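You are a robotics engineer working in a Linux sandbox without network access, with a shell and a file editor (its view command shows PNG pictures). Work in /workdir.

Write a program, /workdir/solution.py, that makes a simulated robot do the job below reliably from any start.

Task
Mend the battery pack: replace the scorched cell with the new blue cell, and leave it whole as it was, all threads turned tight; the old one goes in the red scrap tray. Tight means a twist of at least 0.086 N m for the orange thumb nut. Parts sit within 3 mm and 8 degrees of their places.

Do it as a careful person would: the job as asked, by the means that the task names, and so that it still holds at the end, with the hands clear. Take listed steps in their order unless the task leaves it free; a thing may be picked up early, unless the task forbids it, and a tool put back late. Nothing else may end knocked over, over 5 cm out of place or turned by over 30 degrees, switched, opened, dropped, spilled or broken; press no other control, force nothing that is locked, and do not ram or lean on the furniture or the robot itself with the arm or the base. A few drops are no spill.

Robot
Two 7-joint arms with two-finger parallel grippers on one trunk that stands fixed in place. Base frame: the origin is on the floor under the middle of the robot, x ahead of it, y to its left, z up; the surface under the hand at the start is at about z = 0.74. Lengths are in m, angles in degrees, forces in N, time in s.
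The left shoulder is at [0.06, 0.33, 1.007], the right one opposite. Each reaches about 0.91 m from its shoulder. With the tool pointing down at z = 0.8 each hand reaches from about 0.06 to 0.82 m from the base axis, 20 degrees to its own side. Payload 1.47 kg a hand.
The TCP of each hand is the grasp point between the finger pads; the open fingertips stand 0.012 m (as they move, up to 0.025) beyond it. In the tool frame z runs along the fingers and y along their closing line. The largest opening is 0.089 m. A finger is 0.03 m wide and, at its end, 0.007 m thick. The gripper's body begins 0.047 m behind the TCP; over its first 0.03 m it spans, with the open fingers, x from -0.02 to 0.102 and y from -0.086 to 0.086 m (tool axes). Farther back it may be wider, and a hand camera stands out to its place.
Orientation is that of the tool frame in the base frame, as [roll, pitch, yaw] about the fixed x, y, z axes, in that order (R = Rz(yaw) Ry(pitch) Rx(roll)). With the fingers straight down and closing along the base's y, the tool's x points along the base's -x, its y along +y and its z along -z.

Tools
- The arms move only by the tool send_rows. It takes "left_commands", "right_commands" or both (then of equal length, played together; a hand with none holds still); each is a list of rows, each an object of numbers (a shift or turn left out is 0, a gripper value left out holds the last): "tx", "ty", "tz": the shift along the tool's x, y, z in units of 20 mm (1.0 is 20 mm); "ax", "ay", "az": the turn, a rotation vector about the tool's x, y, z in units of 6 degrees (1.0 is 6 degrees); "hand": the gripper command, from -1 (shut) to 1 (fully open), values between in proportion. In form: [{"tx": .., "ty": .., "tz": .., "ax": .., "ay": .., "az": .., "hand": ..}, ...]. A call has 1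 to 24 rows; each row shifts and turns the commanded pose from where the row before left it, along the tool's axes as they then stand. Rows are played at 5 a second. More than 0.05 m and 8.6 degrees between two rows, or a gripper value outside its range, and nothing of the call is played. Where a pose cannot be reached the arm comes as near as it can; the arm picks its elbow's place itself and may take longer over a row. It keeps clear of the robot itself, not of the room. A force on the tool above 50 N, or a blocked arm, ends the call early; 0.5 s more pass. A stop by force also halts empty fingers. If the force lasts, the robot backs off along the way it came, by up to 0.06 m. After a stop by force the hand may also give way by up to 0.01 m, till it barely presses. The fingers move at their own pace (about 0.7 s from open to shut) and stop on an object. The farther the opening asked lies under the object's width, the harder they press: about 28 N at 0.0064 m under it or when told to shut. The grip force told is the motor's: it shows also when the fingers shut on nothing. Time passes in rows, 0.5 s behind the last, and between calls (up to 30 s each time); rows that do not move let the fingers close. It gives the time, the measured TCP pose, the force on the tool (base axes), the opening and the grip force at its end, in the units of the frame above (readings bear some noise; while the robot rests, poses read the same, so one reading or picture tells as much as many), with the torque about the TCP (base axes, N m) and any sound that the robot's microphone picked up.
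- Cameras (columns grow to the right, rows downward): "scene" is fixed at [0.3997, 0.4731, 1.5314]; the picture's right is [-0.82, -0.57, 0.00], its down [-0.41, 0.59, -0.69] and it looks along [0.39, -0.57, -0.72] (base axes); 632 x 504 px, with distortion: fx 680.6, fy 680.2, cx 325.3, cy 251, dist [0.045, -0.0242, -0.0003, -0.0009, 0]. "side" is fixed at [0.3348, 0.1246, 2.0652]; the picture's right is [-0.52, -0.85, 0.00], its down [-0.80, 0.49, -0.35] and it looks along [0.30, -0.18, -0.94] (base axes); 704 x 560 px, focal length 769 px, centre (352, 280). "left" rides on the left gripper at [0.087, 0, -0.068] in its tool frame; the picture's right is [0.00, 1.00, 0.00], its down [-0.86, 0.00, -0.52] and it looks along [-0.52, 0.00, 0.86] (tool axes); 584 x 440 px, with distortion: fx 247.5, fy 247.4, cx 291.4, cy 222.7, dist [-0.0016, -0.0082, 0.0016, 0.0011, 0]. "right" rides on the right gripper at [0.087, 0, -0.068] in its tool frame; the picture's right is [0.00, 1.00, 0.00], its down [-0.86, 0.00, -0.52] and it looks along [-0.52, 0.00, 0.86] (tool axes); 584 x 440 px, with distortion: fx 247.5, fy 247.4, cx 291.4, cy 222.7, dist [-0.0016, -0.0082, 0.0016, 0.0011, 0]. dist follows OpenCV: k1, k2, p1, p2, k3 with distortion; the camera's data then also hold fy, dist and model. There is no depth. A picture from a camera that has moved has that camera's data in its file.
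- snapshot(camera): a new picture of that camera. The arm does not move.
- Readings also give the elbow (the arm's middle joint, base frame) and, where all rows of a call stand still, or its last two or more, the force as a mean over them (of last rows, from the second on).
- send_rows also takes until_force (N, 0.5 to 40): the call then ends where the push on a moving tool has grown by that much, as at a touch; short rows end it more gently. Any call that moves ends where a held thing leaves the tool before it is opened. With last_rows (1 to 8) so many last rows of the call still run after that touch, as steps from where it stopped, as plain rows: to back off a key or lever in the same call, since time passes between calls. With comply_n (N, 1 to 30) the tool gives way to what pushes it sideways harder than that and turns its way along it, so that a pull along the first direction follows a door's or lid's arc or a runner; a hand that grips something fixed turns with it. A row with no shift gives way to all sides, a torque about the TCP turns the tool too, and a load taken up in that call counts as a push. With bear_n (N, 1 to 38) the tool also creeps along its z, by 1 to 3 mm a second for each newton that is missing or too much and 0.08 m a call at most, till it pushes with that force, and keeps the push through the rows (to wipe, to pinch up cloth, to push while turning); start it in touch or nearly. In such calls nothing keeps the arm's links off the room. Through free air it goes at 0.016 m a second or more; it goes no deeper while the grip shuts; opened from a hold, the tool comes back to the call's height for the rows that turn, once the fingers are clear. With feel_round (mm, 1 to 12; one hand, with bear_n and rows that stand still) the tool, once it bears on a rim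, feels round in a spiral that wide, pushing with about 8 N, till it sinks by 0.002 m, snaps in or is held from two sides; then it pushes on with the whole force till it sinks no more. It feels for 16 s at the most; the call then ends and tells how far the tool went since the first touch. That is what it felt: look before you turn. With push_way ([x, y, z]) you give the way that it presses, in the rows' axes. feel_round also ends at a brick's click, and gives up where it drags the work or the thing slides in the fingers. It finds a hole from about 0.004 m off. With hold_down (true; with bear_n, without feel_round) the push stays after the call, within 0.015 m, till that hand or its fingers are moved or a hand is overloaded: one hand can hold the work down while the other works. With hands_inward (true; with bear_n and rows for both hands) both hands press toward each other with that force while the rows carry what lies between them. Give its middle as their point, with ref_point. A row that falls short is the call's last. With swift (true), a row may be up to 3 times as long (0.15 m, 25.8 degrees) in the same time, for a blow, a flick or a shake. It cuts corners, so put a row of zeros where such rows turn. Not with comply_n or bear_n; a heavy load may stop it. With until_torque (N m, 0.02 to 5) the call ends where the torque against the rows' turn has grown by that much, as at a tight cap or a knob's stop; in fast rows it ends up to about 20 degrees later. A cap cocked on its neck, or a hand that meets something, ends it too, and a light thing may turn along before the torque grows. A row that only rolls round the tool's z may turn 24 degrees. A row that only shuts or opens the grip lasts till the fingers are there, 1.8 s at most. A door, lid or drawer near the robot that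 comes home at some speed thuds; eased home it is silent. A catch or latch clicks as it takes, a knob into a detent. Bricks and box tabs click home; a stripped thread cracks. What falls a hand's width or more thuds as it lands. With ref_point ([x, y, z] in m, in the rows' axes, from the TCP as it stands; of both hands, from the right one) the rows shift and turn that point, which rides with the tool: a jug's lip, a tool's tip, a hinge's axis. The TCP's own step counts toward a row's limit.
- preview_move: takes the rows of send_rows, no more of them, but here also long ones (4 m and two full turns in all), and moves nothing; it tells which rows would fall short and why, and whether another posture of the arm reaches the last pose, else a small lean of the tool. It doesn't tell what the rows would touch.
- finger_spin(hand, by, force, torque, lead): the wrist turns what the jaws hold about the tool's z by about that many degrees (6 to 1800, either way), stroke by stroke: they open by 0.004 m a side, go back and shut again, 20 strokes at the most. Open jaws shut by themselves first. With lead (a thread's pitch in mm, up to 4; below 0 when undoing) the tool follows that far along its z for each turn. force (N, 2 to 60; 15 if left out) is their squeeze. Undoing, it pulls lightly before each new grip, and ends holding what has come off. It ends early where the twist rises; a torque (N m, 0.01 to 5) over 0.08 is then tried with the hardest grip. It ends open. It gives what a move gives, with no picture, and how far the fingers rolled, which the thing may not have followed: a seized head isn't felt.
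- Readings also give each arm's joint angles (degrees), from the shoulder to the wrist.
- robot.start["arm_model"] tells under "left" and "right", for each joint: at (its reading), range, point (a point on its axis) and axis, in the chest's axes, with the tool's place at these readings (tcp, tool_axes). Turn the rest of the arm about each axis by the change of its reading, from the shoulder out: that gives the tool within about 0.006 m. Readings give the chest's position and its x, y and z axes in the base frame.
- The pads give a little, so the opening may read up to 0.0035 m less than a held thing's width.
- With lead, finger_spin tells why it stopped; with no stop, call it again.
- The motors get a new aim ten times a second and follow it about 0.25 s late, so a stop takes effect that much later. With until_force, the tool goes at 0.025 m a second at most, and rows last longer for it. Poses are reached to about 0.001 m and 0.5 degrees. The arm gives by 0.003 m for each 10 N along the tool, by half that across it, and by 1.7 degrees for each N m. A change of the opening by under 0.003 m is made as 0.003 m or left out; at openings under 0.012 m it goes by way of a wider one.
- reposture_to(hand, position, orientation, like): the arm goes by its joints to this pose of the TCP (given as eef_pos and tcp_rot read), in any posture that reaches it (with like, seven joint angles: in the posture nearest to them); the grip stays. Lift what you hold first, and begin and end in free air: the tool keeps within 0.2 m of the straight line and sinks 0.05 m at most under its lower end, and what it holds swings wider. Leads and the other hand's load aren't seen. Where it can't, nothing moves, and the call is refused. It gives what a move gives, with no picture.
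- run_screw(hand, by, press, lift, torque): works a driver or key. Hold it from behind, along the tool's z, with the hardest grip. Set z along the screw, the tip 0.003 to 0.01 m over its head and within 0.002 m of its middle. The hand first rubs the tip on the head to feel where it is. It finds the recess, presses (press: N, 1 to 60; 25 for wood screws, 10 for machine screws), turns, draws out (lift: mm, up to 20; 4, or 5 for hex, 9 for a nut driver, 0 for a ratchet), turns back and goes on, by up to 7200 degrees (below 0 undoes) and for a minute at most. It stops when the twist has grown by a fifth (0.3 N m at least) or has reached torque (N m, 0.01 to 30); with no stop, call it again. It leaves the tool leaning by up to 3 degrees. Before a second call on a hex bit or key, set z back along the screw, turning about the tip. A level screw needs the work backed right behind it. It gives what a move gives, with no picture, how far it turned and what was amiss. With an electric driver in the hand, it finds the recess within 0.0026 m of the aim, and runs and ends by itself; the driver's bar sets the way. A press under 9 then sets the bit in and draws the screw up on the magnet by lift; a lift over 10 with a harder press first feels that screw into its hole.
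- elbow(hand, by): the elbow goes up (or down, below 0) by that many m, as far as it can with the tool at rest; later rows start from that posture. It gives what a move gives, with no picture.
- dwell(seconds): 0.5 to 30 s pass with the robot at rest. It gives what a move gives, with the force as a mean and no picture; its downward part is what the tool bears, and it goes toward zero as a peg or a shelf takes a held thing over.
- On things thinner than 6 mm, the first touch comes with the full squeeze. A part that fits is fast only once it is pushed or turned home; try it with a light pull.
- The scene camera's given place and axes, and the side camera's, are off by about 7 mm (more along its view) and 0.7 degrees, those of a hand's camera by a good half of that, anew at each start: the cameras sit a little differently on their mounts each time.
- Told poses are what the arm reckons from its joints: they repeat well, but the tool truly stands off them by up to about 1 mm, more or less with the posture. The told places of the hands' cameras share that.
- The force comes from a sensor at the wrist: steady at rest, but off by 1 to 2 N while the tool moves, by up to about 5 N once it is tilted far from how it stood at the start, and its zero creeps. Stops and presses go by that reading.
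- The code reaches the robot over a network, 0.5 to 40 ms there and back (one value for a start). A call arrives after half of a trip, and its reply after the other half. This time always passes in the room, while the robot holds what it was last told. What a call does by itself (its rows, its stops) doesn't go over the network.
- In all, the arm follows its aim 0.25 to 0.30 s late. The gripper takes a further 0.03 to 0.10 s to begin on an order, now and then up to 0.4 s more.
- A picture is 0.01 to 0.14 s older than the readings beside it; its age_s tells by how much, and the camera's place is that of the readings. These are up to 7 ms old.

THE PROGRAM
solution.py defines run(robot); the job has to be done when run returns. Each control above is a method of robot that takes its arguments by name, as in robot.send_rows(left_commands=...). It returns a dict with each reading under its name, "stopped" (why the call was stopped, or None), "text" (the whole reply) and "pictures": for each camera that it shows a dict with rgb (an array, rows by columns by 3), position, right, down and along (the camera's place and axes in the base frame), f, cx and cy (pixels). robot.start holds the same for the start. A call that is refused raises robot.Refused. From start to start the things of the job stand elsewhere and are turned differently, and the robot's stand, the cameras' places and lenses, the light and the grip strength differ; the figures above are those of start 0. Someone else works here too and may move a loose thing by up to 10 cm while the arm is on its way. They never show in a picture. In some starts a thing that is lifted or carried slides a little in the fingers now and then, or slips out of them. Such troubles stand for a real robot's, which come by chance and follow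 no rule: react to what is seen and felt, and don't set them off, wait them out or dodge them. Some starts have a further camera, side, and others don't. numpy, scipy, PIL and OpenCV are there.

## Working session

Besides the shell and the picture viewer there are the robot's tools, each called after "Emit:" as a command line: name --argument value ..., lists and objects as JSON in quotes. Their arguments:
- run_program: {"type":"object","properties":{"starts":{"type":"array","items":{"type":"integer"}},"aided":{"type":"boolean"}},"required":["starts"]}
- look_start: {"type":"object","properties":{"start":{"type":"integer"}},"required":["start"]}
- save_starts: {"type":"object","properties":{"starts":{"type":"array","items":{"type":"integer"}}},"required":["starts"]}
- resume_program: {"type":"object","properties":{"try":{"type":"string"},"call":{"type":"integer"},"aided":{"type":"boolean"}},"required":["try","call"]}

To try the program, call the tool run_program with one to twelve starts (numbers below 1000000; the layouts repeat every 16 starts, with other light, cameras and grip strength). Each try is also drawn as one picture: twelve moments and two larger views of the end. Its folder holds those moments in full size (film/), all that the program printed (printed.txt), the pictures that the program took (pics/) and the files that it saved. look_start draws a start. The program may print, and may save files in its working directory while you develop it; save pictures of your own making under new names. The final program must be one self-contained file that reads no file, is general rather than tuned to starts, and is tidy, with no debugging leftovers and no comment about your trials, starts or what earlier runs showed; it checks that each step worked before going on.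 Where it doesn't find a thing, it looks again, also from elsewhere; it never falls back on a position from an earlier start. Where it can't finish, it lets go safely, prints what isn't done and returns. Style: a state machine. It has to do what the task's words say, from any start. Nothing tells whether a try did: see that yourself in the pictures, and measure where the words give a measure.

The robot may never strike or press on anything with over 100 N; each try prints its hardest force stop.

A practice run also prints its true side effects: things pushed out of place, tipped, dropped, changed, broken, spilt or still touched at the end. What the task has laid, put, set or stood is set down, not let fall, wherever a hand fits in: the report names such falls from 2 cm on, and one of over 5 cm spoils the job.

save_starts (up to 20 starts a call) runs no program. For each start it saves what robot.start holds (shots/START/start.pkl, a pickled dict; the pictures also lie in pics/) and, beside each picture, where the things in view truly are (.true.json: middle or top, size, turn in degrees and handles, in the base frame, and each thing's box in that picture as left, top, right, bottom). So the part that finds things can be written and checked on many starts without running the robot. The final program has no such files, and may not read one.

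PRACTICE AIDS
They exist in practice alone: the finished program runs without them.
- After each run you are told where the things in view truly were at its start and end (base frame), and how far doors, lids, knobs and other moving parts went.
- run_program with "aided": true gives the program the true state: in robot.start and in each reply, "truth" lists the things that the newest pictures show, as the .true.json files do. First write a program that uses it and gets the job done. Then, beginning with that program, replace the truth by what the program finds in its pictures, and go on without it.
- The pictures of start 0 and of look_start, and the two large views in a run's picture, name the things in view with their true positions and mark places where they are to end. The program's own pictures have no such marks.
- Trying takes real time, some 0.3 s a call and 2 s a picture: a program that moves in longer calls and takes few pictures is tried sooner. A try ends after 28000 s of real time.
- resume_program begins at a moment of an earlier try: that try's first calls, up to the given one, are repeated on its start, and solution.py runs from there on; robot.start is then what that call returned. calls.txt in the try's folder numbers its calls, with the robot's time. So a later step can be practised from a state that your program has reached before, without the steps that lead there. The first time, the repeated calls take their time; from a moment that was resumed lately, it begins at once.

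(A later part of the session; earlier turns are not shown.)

```bash
cd /workdir && cat src/d_job.py dev/hook.py
```

```text
# ------------------------------------------------------------------------------ workbench

class Bench:
    """What is known of the table and the things on it, and the looking that keeps it true."""

    def __init__(self, robot):
        self.arms = [Arm(robot, "left"), Arm(robot, "right")]
        self.holder, self.scrap = make_holder(), make_scrap_tray()
        self.cover, self.board = make_cover(), make_board()
        self.nuts = [make_nut(-STUD_X), make_nut(STUD_X)]
        self.new_cell, self.old_cell = make_new_cell(), make_old_cell()
        self.parts = [*self.nuts, self.cover, self.board, self.new_cell, self.old_cell]
        self.grid = map_grid(WORK_AREA)
        self.bare = np.zeros(self.grid.shape[:2], bool)     # where the bare mat has been seen

    def use(self, arm):
        for other in self.arms:
            if other is not arm:
                other.stand_by()
        return arm

    def pose_of(self, thing):
        if thing.place is Place.PACK:
            return self.holder.pose @ thing.seat
        for arm in self.arms:
            if arm.held is thing:
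                return arm.pose @ arm.grasp
        return thing.pose

    def load(self, pose, but=()):
        """Boxes round what the holder carries, were it at `pose`."""
        boxes = placed(pose, self.holder.boxes[1:])
        for part in self.parts:
            if part.place is Place.PACK and part not in but:
                boxes += placed(pose @ part.seat, part.boxes)
        return boxes

    def standing(self, but=None):
        """Boxes round every known thing on the table."""
        boxes = []
        if but is not self.holder and self.holder.pose is not None:
            boxes += placed(self.holder.pose, self.holder.boxes[:1]) + self.load(self.holder.pose, [but])
        for thing in (self.scrap, *self.parts):
            if thing is not but and thing.place in (Place.TABLE, Place.SCRAP) and thing.pose is not None:
                boxes += placed(thing.pose, thing.boxes if thing is not self.scrap else tray_boxes(thing))
        return boxes

    def obstacles(self, but=None):
        return np.vstack([box_points(box) for box in self.standing(but)])

    def in_hand(self, view):
        return [box for arm in self.arms if arm.held is not None and arm.mount is view.mount
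                for box in placed(view.tool @ arm.grasp, arm.held.boxes)]

    def fit_standing(self, views, thing, start, reach=6.0):
        """Fit a thing that stands on the table or on a tray's floor."""
        others = self.standing(thing)

        def blockers(pose, view):
            return others + self.in_hand(view) + (self.load(pose) if thing is self.holder else [])

        if thing in (self.holder, self.scrap):
            trusted = any(arm.calibrated and arm.mount is views[0].mount for arm in self.arms)
            slack = ON_TABLE + (0.0, 0.0, 0.0 if trusted else 0.005, 0.0, 0.0, 0.0)
            return fit(views, thing.pieces, raised(start, TABLE - start[2, 3]), slack, blockers, reach)
        loose = fit(views, thing.pieces, start, ON_TABLE + (0.0, 0.0, 0.002, 0.0, 0.0, 0.0), blockers, reach)
        floor = TABLE + (TRAY_FLOOR if loose.pose[2, 3] > TABLE + TRAY_FLOOR / 2 else 0.0)
        return fit(views, thing.pieces, raised(loose.pose, floor - loose.pose[2, 3]), ON_TABLE, blockers, 4.0)

    def spot(self, view, thing):
        """Look for a thing in one view, nearest its last place first; notes where it is."""
        def starts():
            if thing.pose is None:
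                yield from guesses(view, thing, WORK_AREA, self.standing(thing) + self.in_hand(view))
                return
            if abs(thing.pose[2, 3] - TABLE) < 0.01:
                yield thing.pose
            area = [(max(low, middle - 0.25), min(high, middle + 0.25))
                    for middle, (low, high) in zip(thing.pose[:2, 3], WORK_AREA)]
            found = guesses(view, thing, area, self.standing(thing) + self.in_hand(view))
            for pose in sorted(found, key=lambda pose: apart(pose, thing.pose)):
                yield pose if pose[:2, 0] @ thing.pose[:2, 0] >= 0 else pose @ turn("z", 180.0)

        for start in starts():
            result = self.fit_standing([view], thing, start, reach=10.0)
            if result.holds(support=0.55 if thing is self.scrap else 0.7, visible=0.3):
                thing.pose = result.pose
                return True
        return False

    def stations(self, arm):
        """Poses from which an arm's camera takes in its side of the table."""
        return [arm.drawn_in(hand_pose((x, y * arm.sign, 1.04), heading * arm.sign))
                for x, y, heading in ((0.40, 0.18, -160.0), (0.58, 0.14, -160.0), (0.56, 0.30, -110.0),
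                                      (0.50, 0.10, 100.0))]

    def search(self, thing):
        """Look for a thing from above its last place, then all over the table."""
        arms = [arm for arm in self.arms if arm.held is not None] or self.arms
        plan = []
        if thing.pose is not None:
            x, y = thing.pose[:2, 3]
            arm = min(arms, key=lambda arm: arm.stretch(hand_pose((x, y, 1.0), 0.0)))
            plan += [(arm, arm.drawn_in(hand_pose((x, y, 1.0), heading * arm.sign)))
                     for heading in (-160.0, -70.0, 100.0)]
        for arm, pose in plan + [(arm, pose) for arm in arms for pose in self.stations(arm)]:
            self.use(arm).travel(pose)
            if arm.held is None:
                arm.fingers(MAX_OPENING)
            if self.spot(arm.look(), thing):
                return
        raise Setback(f"the {thing.name} can't be found")

    def calibrate(self, arm):
        """Find how the camera sits on the hand from views all round the closed pack."""
        self.use(arm)
        views, start = [], self.holder.pose
        for heading, height in zip(np.linspace(-158.0, 134.0, 7) * arm.sign,
                                   (0.97, 0.91, 0.94, 0.91, 0.94, 0.91, 0.93)):
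            pose = hand_pose((*start[:2, 3], height), heading) @ frame((0.015, 0.0, 0.0))
            arm.travel(arm.drawn_in(pose))
            views.append(arm.look())
        pieces = self.holder.pieces + [Piece(transform(nut.seat, nut.pieces[0].points), "orange")
                                       for nut in self.nuts]
        start = raised(start, TABLE - start[2, 3])
        for reach in (16.0, 4.0):
            result = fit(views, pieces, start, ON_TABLE,
                         lambda pose, view: placed(pose @ self.cover.seat, self.cover.boxes),
                         reach, calibrate=True)
            start = result.pose
            for view in views:
                view.mount = result.mount
        if not result.holds():
            self.search(self.holder)
            raise Setback("the views of the pack don't agree")
        self.holder.pose, arm.mount, arm.calibrated = result.pose, result.mount, True
        return views

    def mat_evidence(self, view):
        return evidence(view, np.where(view.masks["mat"], 1.0, -1.0), self.grid, TABLE,
                        self.standing() + self.in_hand(view))

    def room_at(self, pose, thing):
        """The width of bare mat round a thing's footprint."""
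        room = cv2.distanceTransform(np.pad(self.bare, 1).astype(np.uint8), cv2.DIST_L2, 3)[1:-1, 1:-1]
        cells = (transform(pose, box_points(thing.boxes[0]))[:, :2] - self.grid[0, 0]) / MAP_STEP
        cells = np.clip(np.round(cells).astype(int), 0, np.array(room.shape) - 1)
        return room[cells[:, 0], cells[:, 1]].min() * MAP_STEP

    def check_grasp(self, arm, view):
        """Measure how the held thing sits in the fingers now."""
        thing, expected = arm.held, view.tool @ arm.grasp

        def attempt(start, slack, reach):
            return fit([view], thing.pieces, start, slack, reach=reach, axes=view.tool[:3, :3])

        result = attempt(expected, IN_FINGERS, 6.0)
        if not result.holds(support=0.75):
            slides = [frame((x, 0.0, z)) @ turn("y", pitch) for x in (-0.005, 0.0, 0.005)
                      for z in (0.0, 0.006) for pitch in (-8.0, 0.0, 8.0)]
            result = max([result] + [attempt(view.tool @ slide @ arm.grasp, IN_FINGERS, 10.0)
                                     for slide in slides], key=lambda result: result.support)
        if not result.holds(support=0.45):
            raise Setback(f"the {thing.name} can't be made out between the fingers")
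        if np.linalg.norm(result.pose[:3, 3] - expected[:3, 3]) < 0.002:
            result = attempt(expected, IN_FINGERS * (0.25, 1.0, 0.1, 1.0, 0.1, 1.0), 4.0)
        arm.grasp = inverse(view.tool) @ result.pose


def tray_boxes(tray):
    """The four walls of a tray."""
    half = np.array([tray.length, tray.width]) / 2
    return [Box(turn("z", side), np.array([*low, 0.0]), np.array([*half, tray.height]))
            for side in (0.0, 180.0) for low in (half * (1, -1) - (0.003, 0), half * (-1, 1) - (0, 0.003))]


def clearance(tool, opening, obstacles):
    """The least distance from the hand to a set of points."""
    near = obstacles[np.linalg.norm(obstacles - tool[:3, 3], axis=1) < 0.22]
    boxes = placed(tool, finger_boxes(opening) + [palm_box(0.11)])
    return min(box_distance(box, near).min() for box in boxes) if len(near) else 0.1


# -------------------------------------------------------------------------------- handling

class Handler:
    """Picking things up, setting them down and fitting them into the pack."""

    def __init__(self, bench):
        self.bench = bench

    def grips(self, thing, pose, pitch, in_pack):
        """The tool poses that grip a thing standing at `pose`."""
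        free = thing.round and not (in_pack and thing not in self.bench.nuts)
        return [pose @ hand_pose((0.0, 0.0, thing.grip_height + 0.0003 * pitch), heading, pitch)
                for heading in np.arange(0.0, 360.0, 15.0 if free else 180.0)]

    def choose_grip(self, thing, onward):
        """The arm and the grip, in the thing's frame, that suit both ends of its way best.

        `onward(arm, grasp)` tells the stretch needed where the thing is to go."""
        bench, pose = self.bench, self.bench.pose_of(thing)
        obstacles, choices = bench.obstacles(thing), []
        for pitch in (0.0, 10.0, 20.0) if thing in (bench.new_cell, bench.old_cell) else (0.0,):
            for tool in self.grips(thing, pose, pitch, thing.place is Place.PACK):
                room = 0.02 if thing.place is Place.PACK else clearance(tool, thing.opening, obstacles)
                for arm in bench.arms:
                    if room > 0.002 and arm.reaches(tool, MAX_STRETCH + 0.012):
                        there = onward(arm, inverse(tool) @ pose)
                        cost = (max(arm.stretch(tool), there, 0.56) + 10 * max(0.0, there - MAX_STRETCH)
                                + 0.002 * pitch + 4 * max(0.0, 0.02 - room) + 0.01 * arm.stretch(tool)
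                                + 0.00002 * abs(arm.sign * arm.heading(tool) + 120.0))
                        choices.append((cost, arm, inverse(pose) @ tool))
        if not choices:
            raise Setback(f"no hand can get at the {thing.name}")
        return min(choices, key=lambda choice: choice[0])[1:]

    def pack_vantage(self, arm, tool):
        """A pose beside the pack, near the tool pose given, with the plate in plain view."""
        pose = self.bench.holder.pose
        across = pose[:3, 1] * np.sign(pose[:3, 1] @ (arm.shoulder - pose[:3, 3]))
        position = (*(pose[:3, 3] + 0.075 * across)[:2], max(arm.carry_height, 0.92))
        poses = [hand_pose(position, yaw_of(pose) + side) for side in (0.0, 180.0)]
        return arm.drawn_in(min(poses, key=lambda pose: abs(arm.heading(pose) - arm.heading(tool))
                                + 1000 * (not arm.reaches(pose, 1.0))))

    def close_in(self, arm, target, tool_for):
        """Look at a standing thing from two sides, ending at the pose `tool_for()` over it.

        Returns the last view, or None if the thing wasn't where it was expected."""
        bench, before, tool = self.bench, target.pose, tool_for()
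        if target is bench.holder:
            vantage = self.pack_vantage(arm, tool)
        else:
            heading = arm.heading(tool)
            vantage = arm.drawn_in(hand_pose((*tool[:2, 3], max(arm.carry_height, tool[2, 3] + 0.04)),
                                             heading - np.sign(heading) * 70.0))
        arm.travel(vantage)
        views = [arm.look()]
        if not bench.spot(views[0], target):
            bench.search(target)
            return None
        if apart(target.pose, before) > 0.02:
            return None
        if arm.held is not None:
            bench.check_grasp(arm, views[0])
        arm.travel(arm.drawn_in(tool_for()))
        views.append(arm.look())
        result = bench.fit_standing(views, target, target.pose)
        if not result.holds(support=0.55):
            return None
        target.pose = result.pose
        return views[1]

    def hover_height(self, thing):
        """How far over its grip the hand waits, with the fingertips clear of everything."""
        top = STUD_TOP + 0.005 - thing.seat[2, 3] if thing.place is Place.PACK else thing.height
        return top + 0.040 - thing.grip_height

    def reach_for(self, thing, onward=lambda arm, grasp: 0.0):
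        """Bring a hand's open fingers round a thing; returns the arm."""
        bench = self.bench
        target = bench.holder if thing.place is Place.PACK else thing
        if target.pose is None or abs(target.pose[2, 3] - TABLE) > 0.01:
            bench.search(target)
        for _ in range(5):
            arm, grip = self.choose_grip(thing, onward)
            bench.use(arm).fingers(thing.opening)
            if self.close_in(arm, target, lambda: raised(bench.pose_of(thing) @ grip, self.hover_height(thing))):
                tool = bench.pose_of(thing) @ grip
                arm.move(raised(tool, self.hover_height(thing) - 0.008))
                arm.feel(tool, force=4.0)
                if arm.pose[2, 3] - tool[2, 3] < 0.002:
                    return arm
                arm.move(raised(tool, self.hover_height(thing)), step=0.01)
        raise Setback(f"the fingers can't be brought round the {thing.name}")

    def grip(self, arm, thing, squeeze=0.0):
        """Shut the fingers on a thing and check that it is between them."""
        arm.fingers(squeeze)
        if abs(arm.opening - thing.width) > 0.004:
            arm.fingers(thing.opening)
            raise Setback(f"the fingers missed the {thing.name}")

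    def hold(self, arm, thing):
        """Note that the gripped thing now goes with the hand, centred by the fingers."""
        pose = self.bench.pose_of(thing)
        heading = arm.heading(arm.pose)
        if not thing.round:
            heading += 180.0 * (pose[:2, 0] @ arm.pose[:2, 0] < 0)
        arm.grasp = inverse(arm.pose) @ frame(pose[:3, 3]) @ turn("z", heading)
        arm.grasp[1, 3] = 0.0
        arm.held, thing.place = thing, Place.HAND

    def take(self, thing, onward=lambda arm, grasp: 0.0):
        """Pick a thing up from the table or out of the pack; returns the arm."""
        bench = self.bench
        in_pack = thing.place is Place.PACK
        rise = (STUD_TOP + 0.006 - thing.seat[2, 3]) if in_pack else 0.02
        arm = self.reach_for(thing, onward)
        self.grip(arm, thing)
        self.hold(arm, thing)
        top = raised(arm.pose, rise)
        for _ in range(3):
            if not arm.feel(top, force=6.0):
                return arm
        self.lower(arm, arm.pose @ frame((0.0, 0.0, rise - (top - arm.pose)[2, 3])))
        self.let_go(arm, Place.PACK if in_pack else Place.TABLE)
        raise Setback(f"the {thing.name} doesn't come free")

    def lower(self, arm, tool, force=3.0):
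        """Lower the hand until what it holds is borne; returns how far above `tool` that is."""
        for _ in range(3):
            before = arm.pose[2, 3]
            touched = arm.feel(raised(tool, -0.003), force, step=0.003)
            gap = arm.pose[2, 3] - tool[2, 3]
            if not touched or gap < 0.002 or before - arm.pose[2, 3] < 0.001:
                break
        return gap

    def let_go(self, arm, place):
        """Open the fingers and lift them clear."""
        thing, pose = arm.held, arm.pose @ arm.grasp
        arm.held, thing.place = None, place
        floor = TABLE + (TRAY_FLOOR if place is Place.SCRAP else 0.0)
        thing.pose = frame((*pose[:2, 3], floor)) @ turn("z", yaw_of(pose))
        arm.fingers(thing.opening)
        arm.move(arm.drawn_in(raised(arm.pose, self.hover_height(thing))), step=0.012)

    def set_down(self, arm, pose, place):
        """Stand the held thing at a pose and see that it stays there."""
        bench, thing = self.bench, arm.held
        tool = pose @ inverse(arm.grasp)
        arm.travel(arm.drawn_in(raised(tool, 0.035)))
        arm.move(raised(tool, 0.012), step=0.01)
        if self.lower(arm, tool) > 0.005:
            arm.move(arm.drawn_in(raised(tool, 0.05)), step=0.01)
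            raise Setback(f"something is in the way of the {thing.name}")
        self.let_go(arm, place)

    def parking_spot(self, arm, arms):
        """A bare spot near the pack for the held thing, where all the arms given get at it."""
        bench, thing = self.bench, arm.held
        obstacles = bench.obstacles(thing)
        wish = bench.holder.pose[:2, 3] + (-0.15, 0.10 * arm.sign)
        spots = bench.grid[::8, ::8][bench.bare[::8, ::8]]
        flip = 180.0 * (arm.grasp[0, 0] < 0)
        headings = np.array([-150.0, -90.0, 90.0] if thing.round else [-90.0, 90.0, -155.0]) * arm.sign
        for margin in (1.0, 0.5):
            for x, y in spots[np.argsort(np.linalg.norm(spots - wish, axis=1))][:500]:
                for heading in headings:
                    pose = frame((x, y, TABLE)) @ turn("z", heading + flip)
                    tool = pose @ inverse(arm.grasp)
                    if (x > 0.32 and arm.reaches(tool) and all(each.stretch(tool) < 0.60 for each in arms)
                            and box_distance(placed(pose, thing.boxes)[0], obstacles).min() > 0.05 * margin
                            and clearance(tool, thing.opening, obstacles) > 0.015 * margin
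                            and bench.room_at(pose, thing) > 0.03 * margin):
                        return pose
        raise Setback(f"there is no room on the table for the {thing.name}")

    def park(self, arm, arms=None):
        """Stand the held thing on a bare spot of the table."""
        bench, thing = self.bench, arm.held
        for _ in range(3):
            pose = self.parking_spot(arm, arms or [arm])
            tool = pose @ inverse(arm.grasp)
            arm.travel(raised(tool, arm.carry_height - tool[2, 3]))
            view = arm.look()
            bench.check_grasp(arm, view)
            taken = cv2.erode((bench.mat_evidence(view) < -0.5).astype(np.uint8), np.ones((5, 5), np.uint8))
            bench.bare &= (taken == 0) | (np.linalg.norm(bench.grid - pose[:2, 3], axis=-1) > 0.11)
            if bench.room_at(pose, thing) > 0.012:
                break
        self.set_down(arm, pose, Place.TABLE)
        if not bench.spot(arm.look(), thing):
            raise Setback(f"the {thing.name} didn't stay where it was put")

    def seat_pose(self, arm, thing, grasp, lift=0.0):
        """The tool pose that brings a thing, held as `grasp`, to its seat in the pack."""
        seat = raised(self.bench.holder.pose @ thing.seat, lift)
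        if thing in self.bench.nuts:
            poses = [frame(seat[:3, 3]) @ turn("z", -150.0 * arm.sign)]
        else:
            poses = [seat @ turn("z", side) for side in ((0.0, 180.0) if thing.round else (0.0,))]
        tools = [pose @ inverse(grasp) for pose in poses]
        return min(tools, key=lambda tool: round(arm.stretch(tool), 3) + 10 * (not arm.reaches(tool, 1.0))
                   + 1e-6 * arm.sign * arm.heading(tool))

    def seat_stretch(self, thing):
        def onward(arm, grasp):
            if thing.round:
                grasp = grasp @ turn("z", yaw_of(inverse(grasp)))
            tool = self.seat_pose(arm, thing, grasp)
            return arm.stretch(tool) if arm.reaches(tool, 1.0) else 1.0
        return onward

    def install(self, thing, mouth, lift=0.0):
        """Fetch a thing and lower it onto its seat; `mouth` is the height, over that, at which it
        meets its guide. Returns the arm, still holding it."""
        bench = self.bench
        arm = self.take(thing, self.seat_stretch(thing))
        if self.seat_stretch(thing)(arm, arm.grasp) > MAX_STRETCH + 0.012:
            self.park(arm, bench.arms)
            arm = self.take(thing, self.seat_stretch(thing))
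        clear = STUD_TOP + 0.006 - thing.seat[2, 3] - lift

        def tool_at(height, shift=(0.0, 0.0)):
            return frame((*shift, 0.0)) @ self.seat_pose(arm, thing, arm.grasp, lift + height)

        for shift in ((0.0, 0.0), (0.0, 0.0), (0.001, 0.0), (-0.001, 0.0), (0.0, 0.001), (0.0, -0.001)):
            view = self.close_in(arm, bench.holder, lambda: tool_at(clear))
            if view is None:
                continue
            bench.check_grasp(arm, view)
            arm.move(tool_at(clear, shift))
            if clear - mouth > 0.012:
                arm.feel(tool_at(mouth + 0.005, shift), force=3.0)
            gap = self.lower(arm, tool_at(0.0, shift))
            if 0.0025 < gap < mouth + 0.003:
                arm.play([{"tx": 0.0}] * 15, bear_n=4.0, comply_n=1.0)
                gap = self.lower(arm, raised(arm.pose, tool_at(0.0)[2, 3] - arm.pose[2, 3]))
            if gap <= 0.0025:
                return arm
            arm.feel(raised(arm.pose, clear - gap), force=8.0)
        raise Setback(f"the {thing.name} doesn't go onto its seat")



# ===== development hook (not part of the final program) =====
import pickle as _pickle, sys as _sys, time as _time, traceback as _tb
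np.set_printoptions(precision=2, suppress=True, linewidth=200)
_LOG = None; _TRUTH = []; _N = [0, 0]; _CTX = []
def _log(*a):
    print(*a, file=_LOG); _LOG.flush()
def _stack():
    f = _sys._getframe(2); out = []
    while f:
        n = f.f_code.co_name
        if not n.startswith(('_', '<')) and n not in ('run', 'play', 'call'): out.append(n)
        if n == 'run': break
        f = f.f_back
    return '/'.join(out[::-1])
class _Proxy:
    def __init__(s, robot): s._r = robot; s.start = robot.start; s.Refused = robot.Refused; s._last = robot.start
    def __getattr__(s, name):
        def call(**k):
            r = getattr(s._r, name)(**k); _N[0] += 1
            if 'truth' in r and r['truth']: _TRUTH[:] = r['truth']
            if name == 'snapshot':
                if SAVE:
                    side = k['camera']; arm = [a for a in _JOB.bench.arms if a.side == side][0]
                    d = dict(r); d['tag'] = _stack(); d['state'] = {a: b for a, b in s._last.items() if a not in ('pictures', 'truth')}
                    d['mount'] = arm.mount; d['grasp'] = arm.grasp if arm.held else None; d['held'] = arm.held.name if arm.held else None
                    d['things'] = [(t.name, t.place.name, t.pose, t.seat) for t in [_JOB.bench.holder, _JOB.bench.scrap] + _JOB.bench.parts]
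                    _pickle.dump(d, open('snap%03d_%s.pkl' % (_N[1], d['tag'].split('/')[0]), 'wb'))
                _log('#%d SNAP %d %s' % (_N[0], _N[1], _stack())); _N[1] += 1
            elif 'left_eef_pos' in r:
                s._last = r; h = 'left' if 'left_commands' in k or k.get('hand') == 'left' else 'right'
                o = {a: b for a, b in k.items() if 'commands' not in a}
                err = ''
                if _CTX: err = 'err %s' % ((np.array(r[h + '_eef_pos']) - _CTX.pop()[:3, 3]) * 1e3); _CTX.clear()
                ex = ' '.join(l[:70] for l in r['text'].split('\n') if not l.startswith(('left', 'right', 'chest', 'time')) or 'sound' in l)
                _log('#%d t%.0f %s %s n%d %s %s %s F%s Mz%s w%s g%s %s %s %s' % (_N[0], r['time'], h[0], _stack(), len(k.get(h + '_commands', [])), r[h + '_eef_pos'], r[h + '_tcp_rot'], err, r[h + '_contact_force'], r[h + '_moment'][2], r[h + '_gripper_width'], r[h + '_grip_force'], o or '', ex, 'q7=%d' % r[h + '_joint angles'][6]))
            return r
        return call
def _true(thing, pose):
    key = {'new cell': 'blue cell'}.get(thing.name, thing.name)
    c = [t for t in _TRUTH if key in t['name'] and 'foot_top_z' in t]
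    if not c: return ''
    mid = transform(pose, (0, 0, thing.height / 2 if thing.name != 'cell holder' else 0.0555))
    t = min(c, key=lambda t: np.linalg.norm(np.array(t['centre']) - mid))
    return 'TRUE-ERR %s yaw %.1f tilt %s' % ((mid - t['centre']) * 1e3, 0 if thing.round else (yaw_of(pose) - t['yaw'] + 90) % 180 - 90, t['tilt'])
def _wrap(cls, name, after=None, before=None):
    f = getattr(cls, name)
    def _w(*a, **k):
        b = before(*a, **k) if before else None
        r = f(*a, **k)
        if after: after(r, b, *a, **k)
        return r
    setattr(cls, name, _w)
_wrap(Arm, 'rows_to', before=lambda s, goal, step: _CTX.append(goal))
_wrap(Bench, 'fit_standing', after=lambda r, b, s, views, thing, *a, **k: _log('   fit', thing.name, len(views), 'sup %.2f vis %.2f' % (r.support, r.visible), np.round(r.pose[:3, 3] * 1e3, 1), 'yaw %.1f' % yaw_of(r.pose), _true(thing, r.pose)))
_wrap(Bench, 'check_grasp', before=lambda s, arm, view: arm.grasp.copy(), after=lambda r, b, s, arm, view: _log('   grasp', arm.held.name, 'change', (arm.grasp - b)[:3, 3] * 1e3, Rotation.from_matrix(arm.grasp[:3, :3] @ b[:3, :3].T).as_rotvec(degrees=True), 'now', arm.grasp[:3, 3] * 1e3, _true(arm.held, view.tool @ arm.grasp)))
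_fit0 = fit
def fit(*a, **k):
    r = _fit0(*a, **k)
    if 'axes' in k or k.get('calibrate'):
        d = inverse(a[0][0].tool) @ r.pose; d0 = inverse(a[0][0].tool) @ a[2]
        _log('      f sup %.2f vis %.2f' % (r.support, r.visible), (d - d0)[:3, 3] * 1e3, Rotation.from_matrix(d[:3, :3] @ d0[:3, :3].T).as_rotvec(degrees=True), 'mount %s' % (r.mount[:3, 3] * 1e3) if k.get('calibrate') else '')
    return r
_si = Setback.__init__
def _init(s, *a): _si(s, *a); _log('!!!! SETBACK', *a)
Setback.__init__ = _init
SAVE = True
def run(robot):
    global _LOG, _JOB
    _LOG = open('log.txt', 'w')
    _JOB = Job(_Proxy(robot))
    try: _JOB.run()
    except Exception:
        _log(_tb.format_exc()); print(_tb.format_exc()[-900:])
    print('calls', _N)
```

```bash
cd /workdir && grep -n "SETBACK" runs/015_start7/log.txt; grep -n "fit_board" runs/015_start7/log.txt | head -1; awk '/fit_board/{f=1} f' runs/015_start7/log.txt | head -70 | cut -c1-260
```

```text
139:!!!! SETBACK the thumb nut can't be made out between the fingers
300:!!!! SETBACK the cover didn't stay where it was put
448:!!!! SETBACK the fingers can't be brought round the contact board
494:!!!! SETBACK the fingers can't be brought round the contact board
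540:!!!! SETBACK the fingers can't be brought round the contact board
586:!!!! SETBACK the fingers can't be brought round the contact board
632:!!!! SETBACK the fingers can't be brought round the contact board
678:!!!! SETBACK the fingers can't be brought round the contact board
403:#297 t480 r fit_board/install/take/reach_for/fingers n1 [0.516, -0.0586, 0.9205] [179.8, -0.2, 154.8]  F[-0.3, 0.3, -0.4] Mz-0.01 w0.046 g0.0   q7=-138
#297 t480 r fit_board/install/take/reach_for/fingers n1 [0.516, -0.0586, 0.9205] [179.8, -0.2, 154.8]  F[-0.3, 0.3, -0.4] Mz-0.01 w0.046 g0.0   q7=-138
#298 t482 r fit_board/install/take/reach_for/close_in/travel/move n10 [0.3528, -0.063, 0.9004] [-179.9, 0.1, 85.4] err [-0.04 -0.58  0.4 ] F[0.0, 0.4, -0.2] Mz-0.01 w0.046 g0.1   q7=-30
#299 SNAP 45 fit_board/install/take/reach_for/close_in/look
   fit contact board 1 sup 0.60 vis 1.00 [350.7 -64.2 740. ] yaw -25.1 TRUE-ERR [-1.27 -2.21 -0.03] yaw -0.1 tilt 0
   fit contact board 1 sup 0.58 vis 1.00 [350.8 -64.2 740. ] yaw -25.4 TRUE-ERR [-1.2  -2.16 -0.03] yaw -0.4 tilt 0
#300 t485 r fit_board/install/take/reach_for/close_in/search/travel/move n11 [0.3527, -0.0631, 1.0008] [179.9, 0.0, 160.0] err [-0.14 -0.68  0.8 ] F[-0.2, 0.2, -0.1] Mz-0.01 w0.046 g0.2   q7=-94
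#301 t486 r fit_board/install/take/reach_for/close_in/search/fingers n1 [0.3528, -0.0631, 1.0008] [179.9, 0.0, 160.0]  F[-0.2, 0.3, -0.2] Mz-0.01 w0.0888 g0.0   q7=-94
#302 SNAP 46 fit_board/install/take/reach_for/close_in/search/look
   fit contact board 1 sup 0.98 vis 1.00 [352.2 -62.6 740. ] yaw -24.9 TRUE-ERR [ 0.25 -0.57 -0.  ] yaw 0.1 tilt 0
#303 t488 r fit_board/install/take/reach_for/fingers n1 [0.3528, -0.0631, 1.0008] [179.9, 0.0, 160.0]  F[-0.3, 0.3, -0.3] Mz-0.01 w0.046 g0.1   q7=-94
#304 t490 r fit_board/install/take/reach_for/close_in/travel/move n11 [0.3518, -0.0631, 0.9001] [179.9, 0.4, 85.1] err [-0.45 -0.53  0.1 ] F[-0.4, 0.3, -0.1] Mz-0.01 w0.046 g0.1   q7=-30
#305 SNAP 47 fit_board/install/take/reach_for/close_in/look
   fit contact board 1 sup 0.56 vis 1.00 [351.3 -64.1 740. ] yaw -25.2 TRUE-ERR [-0.74 -2.13 -0.03] yaw -0.2 tilt 0
   fit contact board 1 sup 0.52 vis 1.00 [351.2 -64.1 740. ] yaw -24.9 TRUE-ERR [-0.76 -2.13 -0.03] yaw 0.1 tilt 0
#306 t493 r fit_board/install/take/reach_for/close_in/search/travel/move n11 [0.3519, -0.0631, 1.0001] [179.7, 0.0, 159.7] err [-0.35 -0.53  0.1 ] F[0.0, 0.3, -0.5] Mz-0.01 w0.046 g0.1   q7=-94
#307 t494 r fit_board/install/take/reach_for/close_in/search/fingers n1 [0.3519, -0.0632, 1.0] [179.7, 0.0, 159.9]  F[-0.2, 0.2, -0.3] Mz-0.01 w0.0884 g0.1   q7=-94
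#308 SNAP 48 fit_board/install/take/reach_for/close_in/search/look
   fit contact board 1 sup 0.97 vis 1.00 [352.5 -62.5 740. ] yaw -25.0 TRUE-ERR [ 0.51 -0.46 -0.  ] yaw 0.0 tilt 0
#309 t496 r fit_board/install/take/reach_for/fingers n1 [0.3519, -0.0632, 1.0] [179.7, 0.0, 159.9]  F[-0.3, 0.2, -0.2] Mz-0.01 w0.0456 g0.0   q7=-94
#310 t498 r fit_board/install/take/reach_for/close_in/travel/move n11 [0.3525, -0.0628, 0.9005] [179.8, 0.2, 85.2] err [-0.01 -0.34  0.5 ] F[-0.3, 0.2, -0.1] Mz-0.01 w0.0456 g0.0   q7=-30
#311 SNAP 49 fit_board/install/take/reach_for/close_in/look
   fit contact board 1 sup 0.58 vis 1.00 [351.2 -64.2 740. ] yaw -25.2 TRUE-ERR [-0.79 -2.21 -0.03] yaw -0.2 tilt 0
   fit contact board 1 sup 0.58 vis 1.00 [351.3 -64.2 740. ] yaw -24.9 TRUE-ERR [-0.71 -2.23 -0.03] yaw 0.1 tilt 0
#312 t502 r fit_board/install/take/reach_for/close_in/search/travel/move n11 [0.3526, -0.0634, 1.0004] [179.7, -0.3, 160.0] err [ 0.09 -0.94  0.4 ] F[-0.4, 0.4, -0.1] Mz-0.01 w0.0456 g0.2   q7=-94
#313 t503 r fit_board/install/take/reach_for/close_in/search/fingers n1 [0.3525, -0.0633, 1.0005] [179.8, -0.3, 160.0]  F[-0.5, 0.5, -0.2] Mz-0.01 w0.0888 g0.1   q7=-94
#314 SNAP 50 fit_board/install/take/reach_for/close_in/search/look
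   fit contact board 1 sup 0.94 vis 1.00 [352.3 -62.6 740. ] yaw -25.0 TRUE-ERR [ 0.34 -0.57  0.  ] yaw 0.0 tilt 0
#315 t504 r fit_board/install/take/reach_for/fingers n1 [0.3525, -0.0633, 1.0005] [179.8, -0.3, 160.0]  F[-0.4, 0.4, -0.2] Mz-0.01 w0.046 g0.0   q7=-94
#316 t507 r fit_board/install/take/reach_for/close_in/travel/move n11 [0.3525, -0.0636, 0.9003] [-179.9, 0.3, 85.1] err [ 0.16 -1.03  0.3 ] F[-0.4, 0.3, 0.0] Mz0.0 w0.046 g0.0   q7=-31
#317 SNAP 51 fit_board/install/take/reach_for/close_in/look
   fit contact board 1 sup 0.54 vis 1.00 [351.2 -64.2 740. ] yaw -25.6 TRUE-ERR [-0.85 -2.21 -0.03] yaw -0.6 tilt 0
   fit contact board 1 sup 0.56 vis 1.00 [351.2 -64.2 740. ] yaw -25.3 TRUE-ERR [-0.85 -2.18 -0.03] yaw -0.3 tilt 0
#318 t510 r fit_board/install/take/reach_for/close_in/search/travel/move n11 [0.3524, -0.0629, 1.0002] [180.0, 0.0, 160.0] err [ 0.06 -0.33  0.2 ] F[-0.5, 0.4, -0.1] Mz-0.01 w0.046 g0.1   q7=-94
#319 t511 r fit_board/install/take/reach_for/close_in/search/fingers n1 [0.3523, -0.0629, 1.0003] [180.0, 0.0, 160.0]  F[-0.4, 0.3, 0.0] Mz-0.01 w0.0888 g0.1   q7=-94
#320 SNAP 52 fit_board/install/take/reach_for/close_in/search/look
   fit contact board 1 sup 0.95 vis 1.00 [352.6 -62.5 740. ] yaw -25.0 TRUE-ERR [ 0.58 -0.54  0.  ] yaw 0.0 tilt 0
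#321 t512 r fit_board/install/take/reach_for/fingers n1 [0.3523, -0.0629, 1.0003] [180.0, 0.0, 160.0]  F[-0.4, 0.3, -0.1] Mz-0.01 w0.0456 g0.1   q7=-94
#322 t515 r fit_board/install/take/reach_for/close_in/travel/move n11 [0.3524, -0.0632, 0.9004] [-179.9, 0.1, 85.0] err [-0.18 -0.66  0.4 ] F[-0.3, 0.6, -0.1] Mz0.0 w0.0456 g0.1   q7=-31
#323 SNAP 53 fit_board/install/take/reach_for/close_in/look
   fit contact board 1 sup 0.58 vis 1.00 [351.2 -63.9 740. ] yaw -25.1 TRUE-ERR [-0.81 -1.91 -0.02] yaw -0.1 tilt 0
   fit contact board 1 sup 0.58 vis 1.00 [351.2 -64.  740. ] yaw -25.4 TRUE-ERR [-0.84 -1.97 -0.02] yaw -0.4 tilt 0
#324 t518 r fit_board/install/take/reach_for/close_in/search/travel/move n11 [0.3523, -0.0632, 1.0005] [-180.0, 0.1, 160.1] err [-0.28 -0.66  0.5 ] F[-0.5, 0.4, 0.0] Mz-0.01 w0.0456 g0.1   q7=-94
#325 t519 r fit_board/install/take/reach_for/close_in/search/fingers n1 [0.352, -0.0633, 1.0008] [179.9, 0.1, 160.1]  F[-0.4, 0.3, 0.1] Mz-0.02 w0.0888 g0.0   q7=-94
#326 SNAP 54 fit_board/install/take/reach_for/close_in/search/look
   fit contact board 1 sup 0.98 vis 1.00 [352.4 -62.6 740. ] yaw -24.9 TRUE-ERR [ 0.44 -0.57 -0.  ] yaw 0.1 tilt 0
!!!! SETBACK the fingers can't be brought round the contact board
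#327 t520 r fit_board/install/take/reach_for/fingers n1 [0.352, -0.0633, 1.0008] [179.9, 0.1, 160.1]  F[-0.4, 0.4, 0.1] Mz-0.02 w0.0456 g0.1   q7=-94
#328 t523 r fit_board/install/take/reach_for/close_in/travel/move n11 [0.3525, -0.063, 0.9005] [179.8, 0.0, 85.2] err [ 0.06 -0.43  0.5 ] F[-0.4, 0.4, 0.0] Mz-0.01 w0.0456 g0.1   q7=-30
#329 SNAP 55 fit_board/install/take/reach_for/close_in/look
   fit contact board 1 sup 0.60 vis 1.00 [351.2 -64.  740. ] yaw -24.9 TRUE-ERR [-0.78 -1.97 -0.02] yaw 0.1 tilt 0
   fit contact board 1 sup 0.58 vis 1.00 [351.2 -64.  740. ] yaw -24.9 TRUE-ERR [-0.77 -2.   -0.03] yaw 0.1 tilt 0
#330 t526 r fit_board/install/take/reach_for/close_in/search/travel/move n11 [0.3528, -0.0629, 1.0004] [179.7, -0.3, 159.9] err [ 0.36 -0.33  0.4 ] F[-0.5, 0.4, 0.0] Mz-0.01 w0.0456 g0.1   q7=-94
#331 t527 r fit_board/install/take/reach_for/close_in/search/fingers n1 [0.3527, -0.0629, 1.0005] [179.7, -0.3, 159.8]  F[-0.4, 0.5, -0.1] Mz-0.02 w0.0888 g0.0   q7=-94
#332 SNAP 56 fit_board/install/take/reach_for/close_in/search/look
   fit contact board 1 sup 0.96 vis 1.00 [352.4 -62.4 740. ] yaw -25.0 TRUE-ERR [ 0.41 -0.37  0.  ] yaw 0.0 tilt 0
#333 t528 r fit_board/install/take/reach_for/fingers n1 [0.3527, -0.063, 1.0005] [179.7, -0.3, 159.8]  F[-0.4, 0.5, -0.1] Mz-0.01 w0.046 g0.1   q7=-94
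#334 t531 r fit_board/install/take/reach_for/close_in/travel/move n11 [0.352, -0.0635, 0.9002] [179.8, 0.2, 84.8] err [-0.41 -1.13  0.2 ] F[-0.2, 0.1, 0.2] Mz-0.02 w0.046 g0.1   q7=-29
#335 SNAP 57 fit_board/install/take/reach_for/close_in/look
   fit contact board 1 sup 0.57 vis 1.00 [351.4 -64.1 740. ] yaw -25.7 TRUE-ERR [-0.62 -2.13 -0.02] yaw -0.7 tilt 0
   fit contact board 1 sup 0.54 vis 1.00 [351.5 -64.2 740. ] yaw -25.5 TRUE-ERR [-0.55 -2.16 -0.02] yaw -0.5 tilt 0
#336 t534 r fit_board/install/take/reach_for/close_in/search/travel/move n11 [0.3533, -0.0625, 1.0001] [179.7, -0.2, 160.1] err [ 0.89 -0.13  0.1 ] F[-0.4, 0.4, 0.0] Mz-0.01 w0.046 g0.0   q7=-95
#337 t536 r fit_board/install/take/reach_for/close_in/search/fingers n1 [0.3534, -0.0625, 1.0] [179.8, -0.2, 160.1]  F[-0.3, 0.4, 0.0] Mz0.0 w0.0888 g0.1   q7=-95
#338 SNAP 58 fit_board/install/take/reach_for/close_in/search/look
   fit contact board 1 sup 0.97 vis 1.00 [352.4 -62.6 740. ] yaw -25.0 TRUE-ERR [ 0.4  -0.59 -0.  ] yaw 0.0 tilt 0
#339 t537 r fit_board/install/take/reach_for/fingers n1 [0.3534, -0.0625, 1.0] [179.8, -0.2, 160.1]  F[-0.4, 0.3, 0.1] Mz0.0 w0.0456 g0.1   q7=-95
#340 t540 r fit_board/install/take/reach_for/close_in/travel/move n11 [0.3522, -0.0628, 0.9003] [180.0, 0.4, 85.1] err [-0.2  -0.21  0.3 ] F[-0.8, 0.5, -0.1] Mz0.0 w0.0456 g0.1   q7=-30
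#341 SNAP 59 fit_board/install/take/reach_for/close_in/look
   fit contact board 1 sup 0.58 vis 1.00 [351.  -63.9 740. ] yaw -25.9 TRUE-ERR [-0.99 -1.87 -0.01] yaw -0.9 tilt 0
   fit contact board 1 sup 0.56 vis 1.00 [351. -64. 740.] yaw -25.7 TRUE-ERR [-1.03 -1.98 -0.02] yaw -0.7 tilt 0
#342 t542 r fit_board/install/take/reach_for/close_in/search/travel/move n11 [0.3526, -0.0626, 1.0008] [179.7, 0.0, 159.8] err [ 0.2  -0.01  0.8 ] F[-0.2, 0.6, -0.1] Mz0.0 w0.0456 g0.1   q7=-94
```

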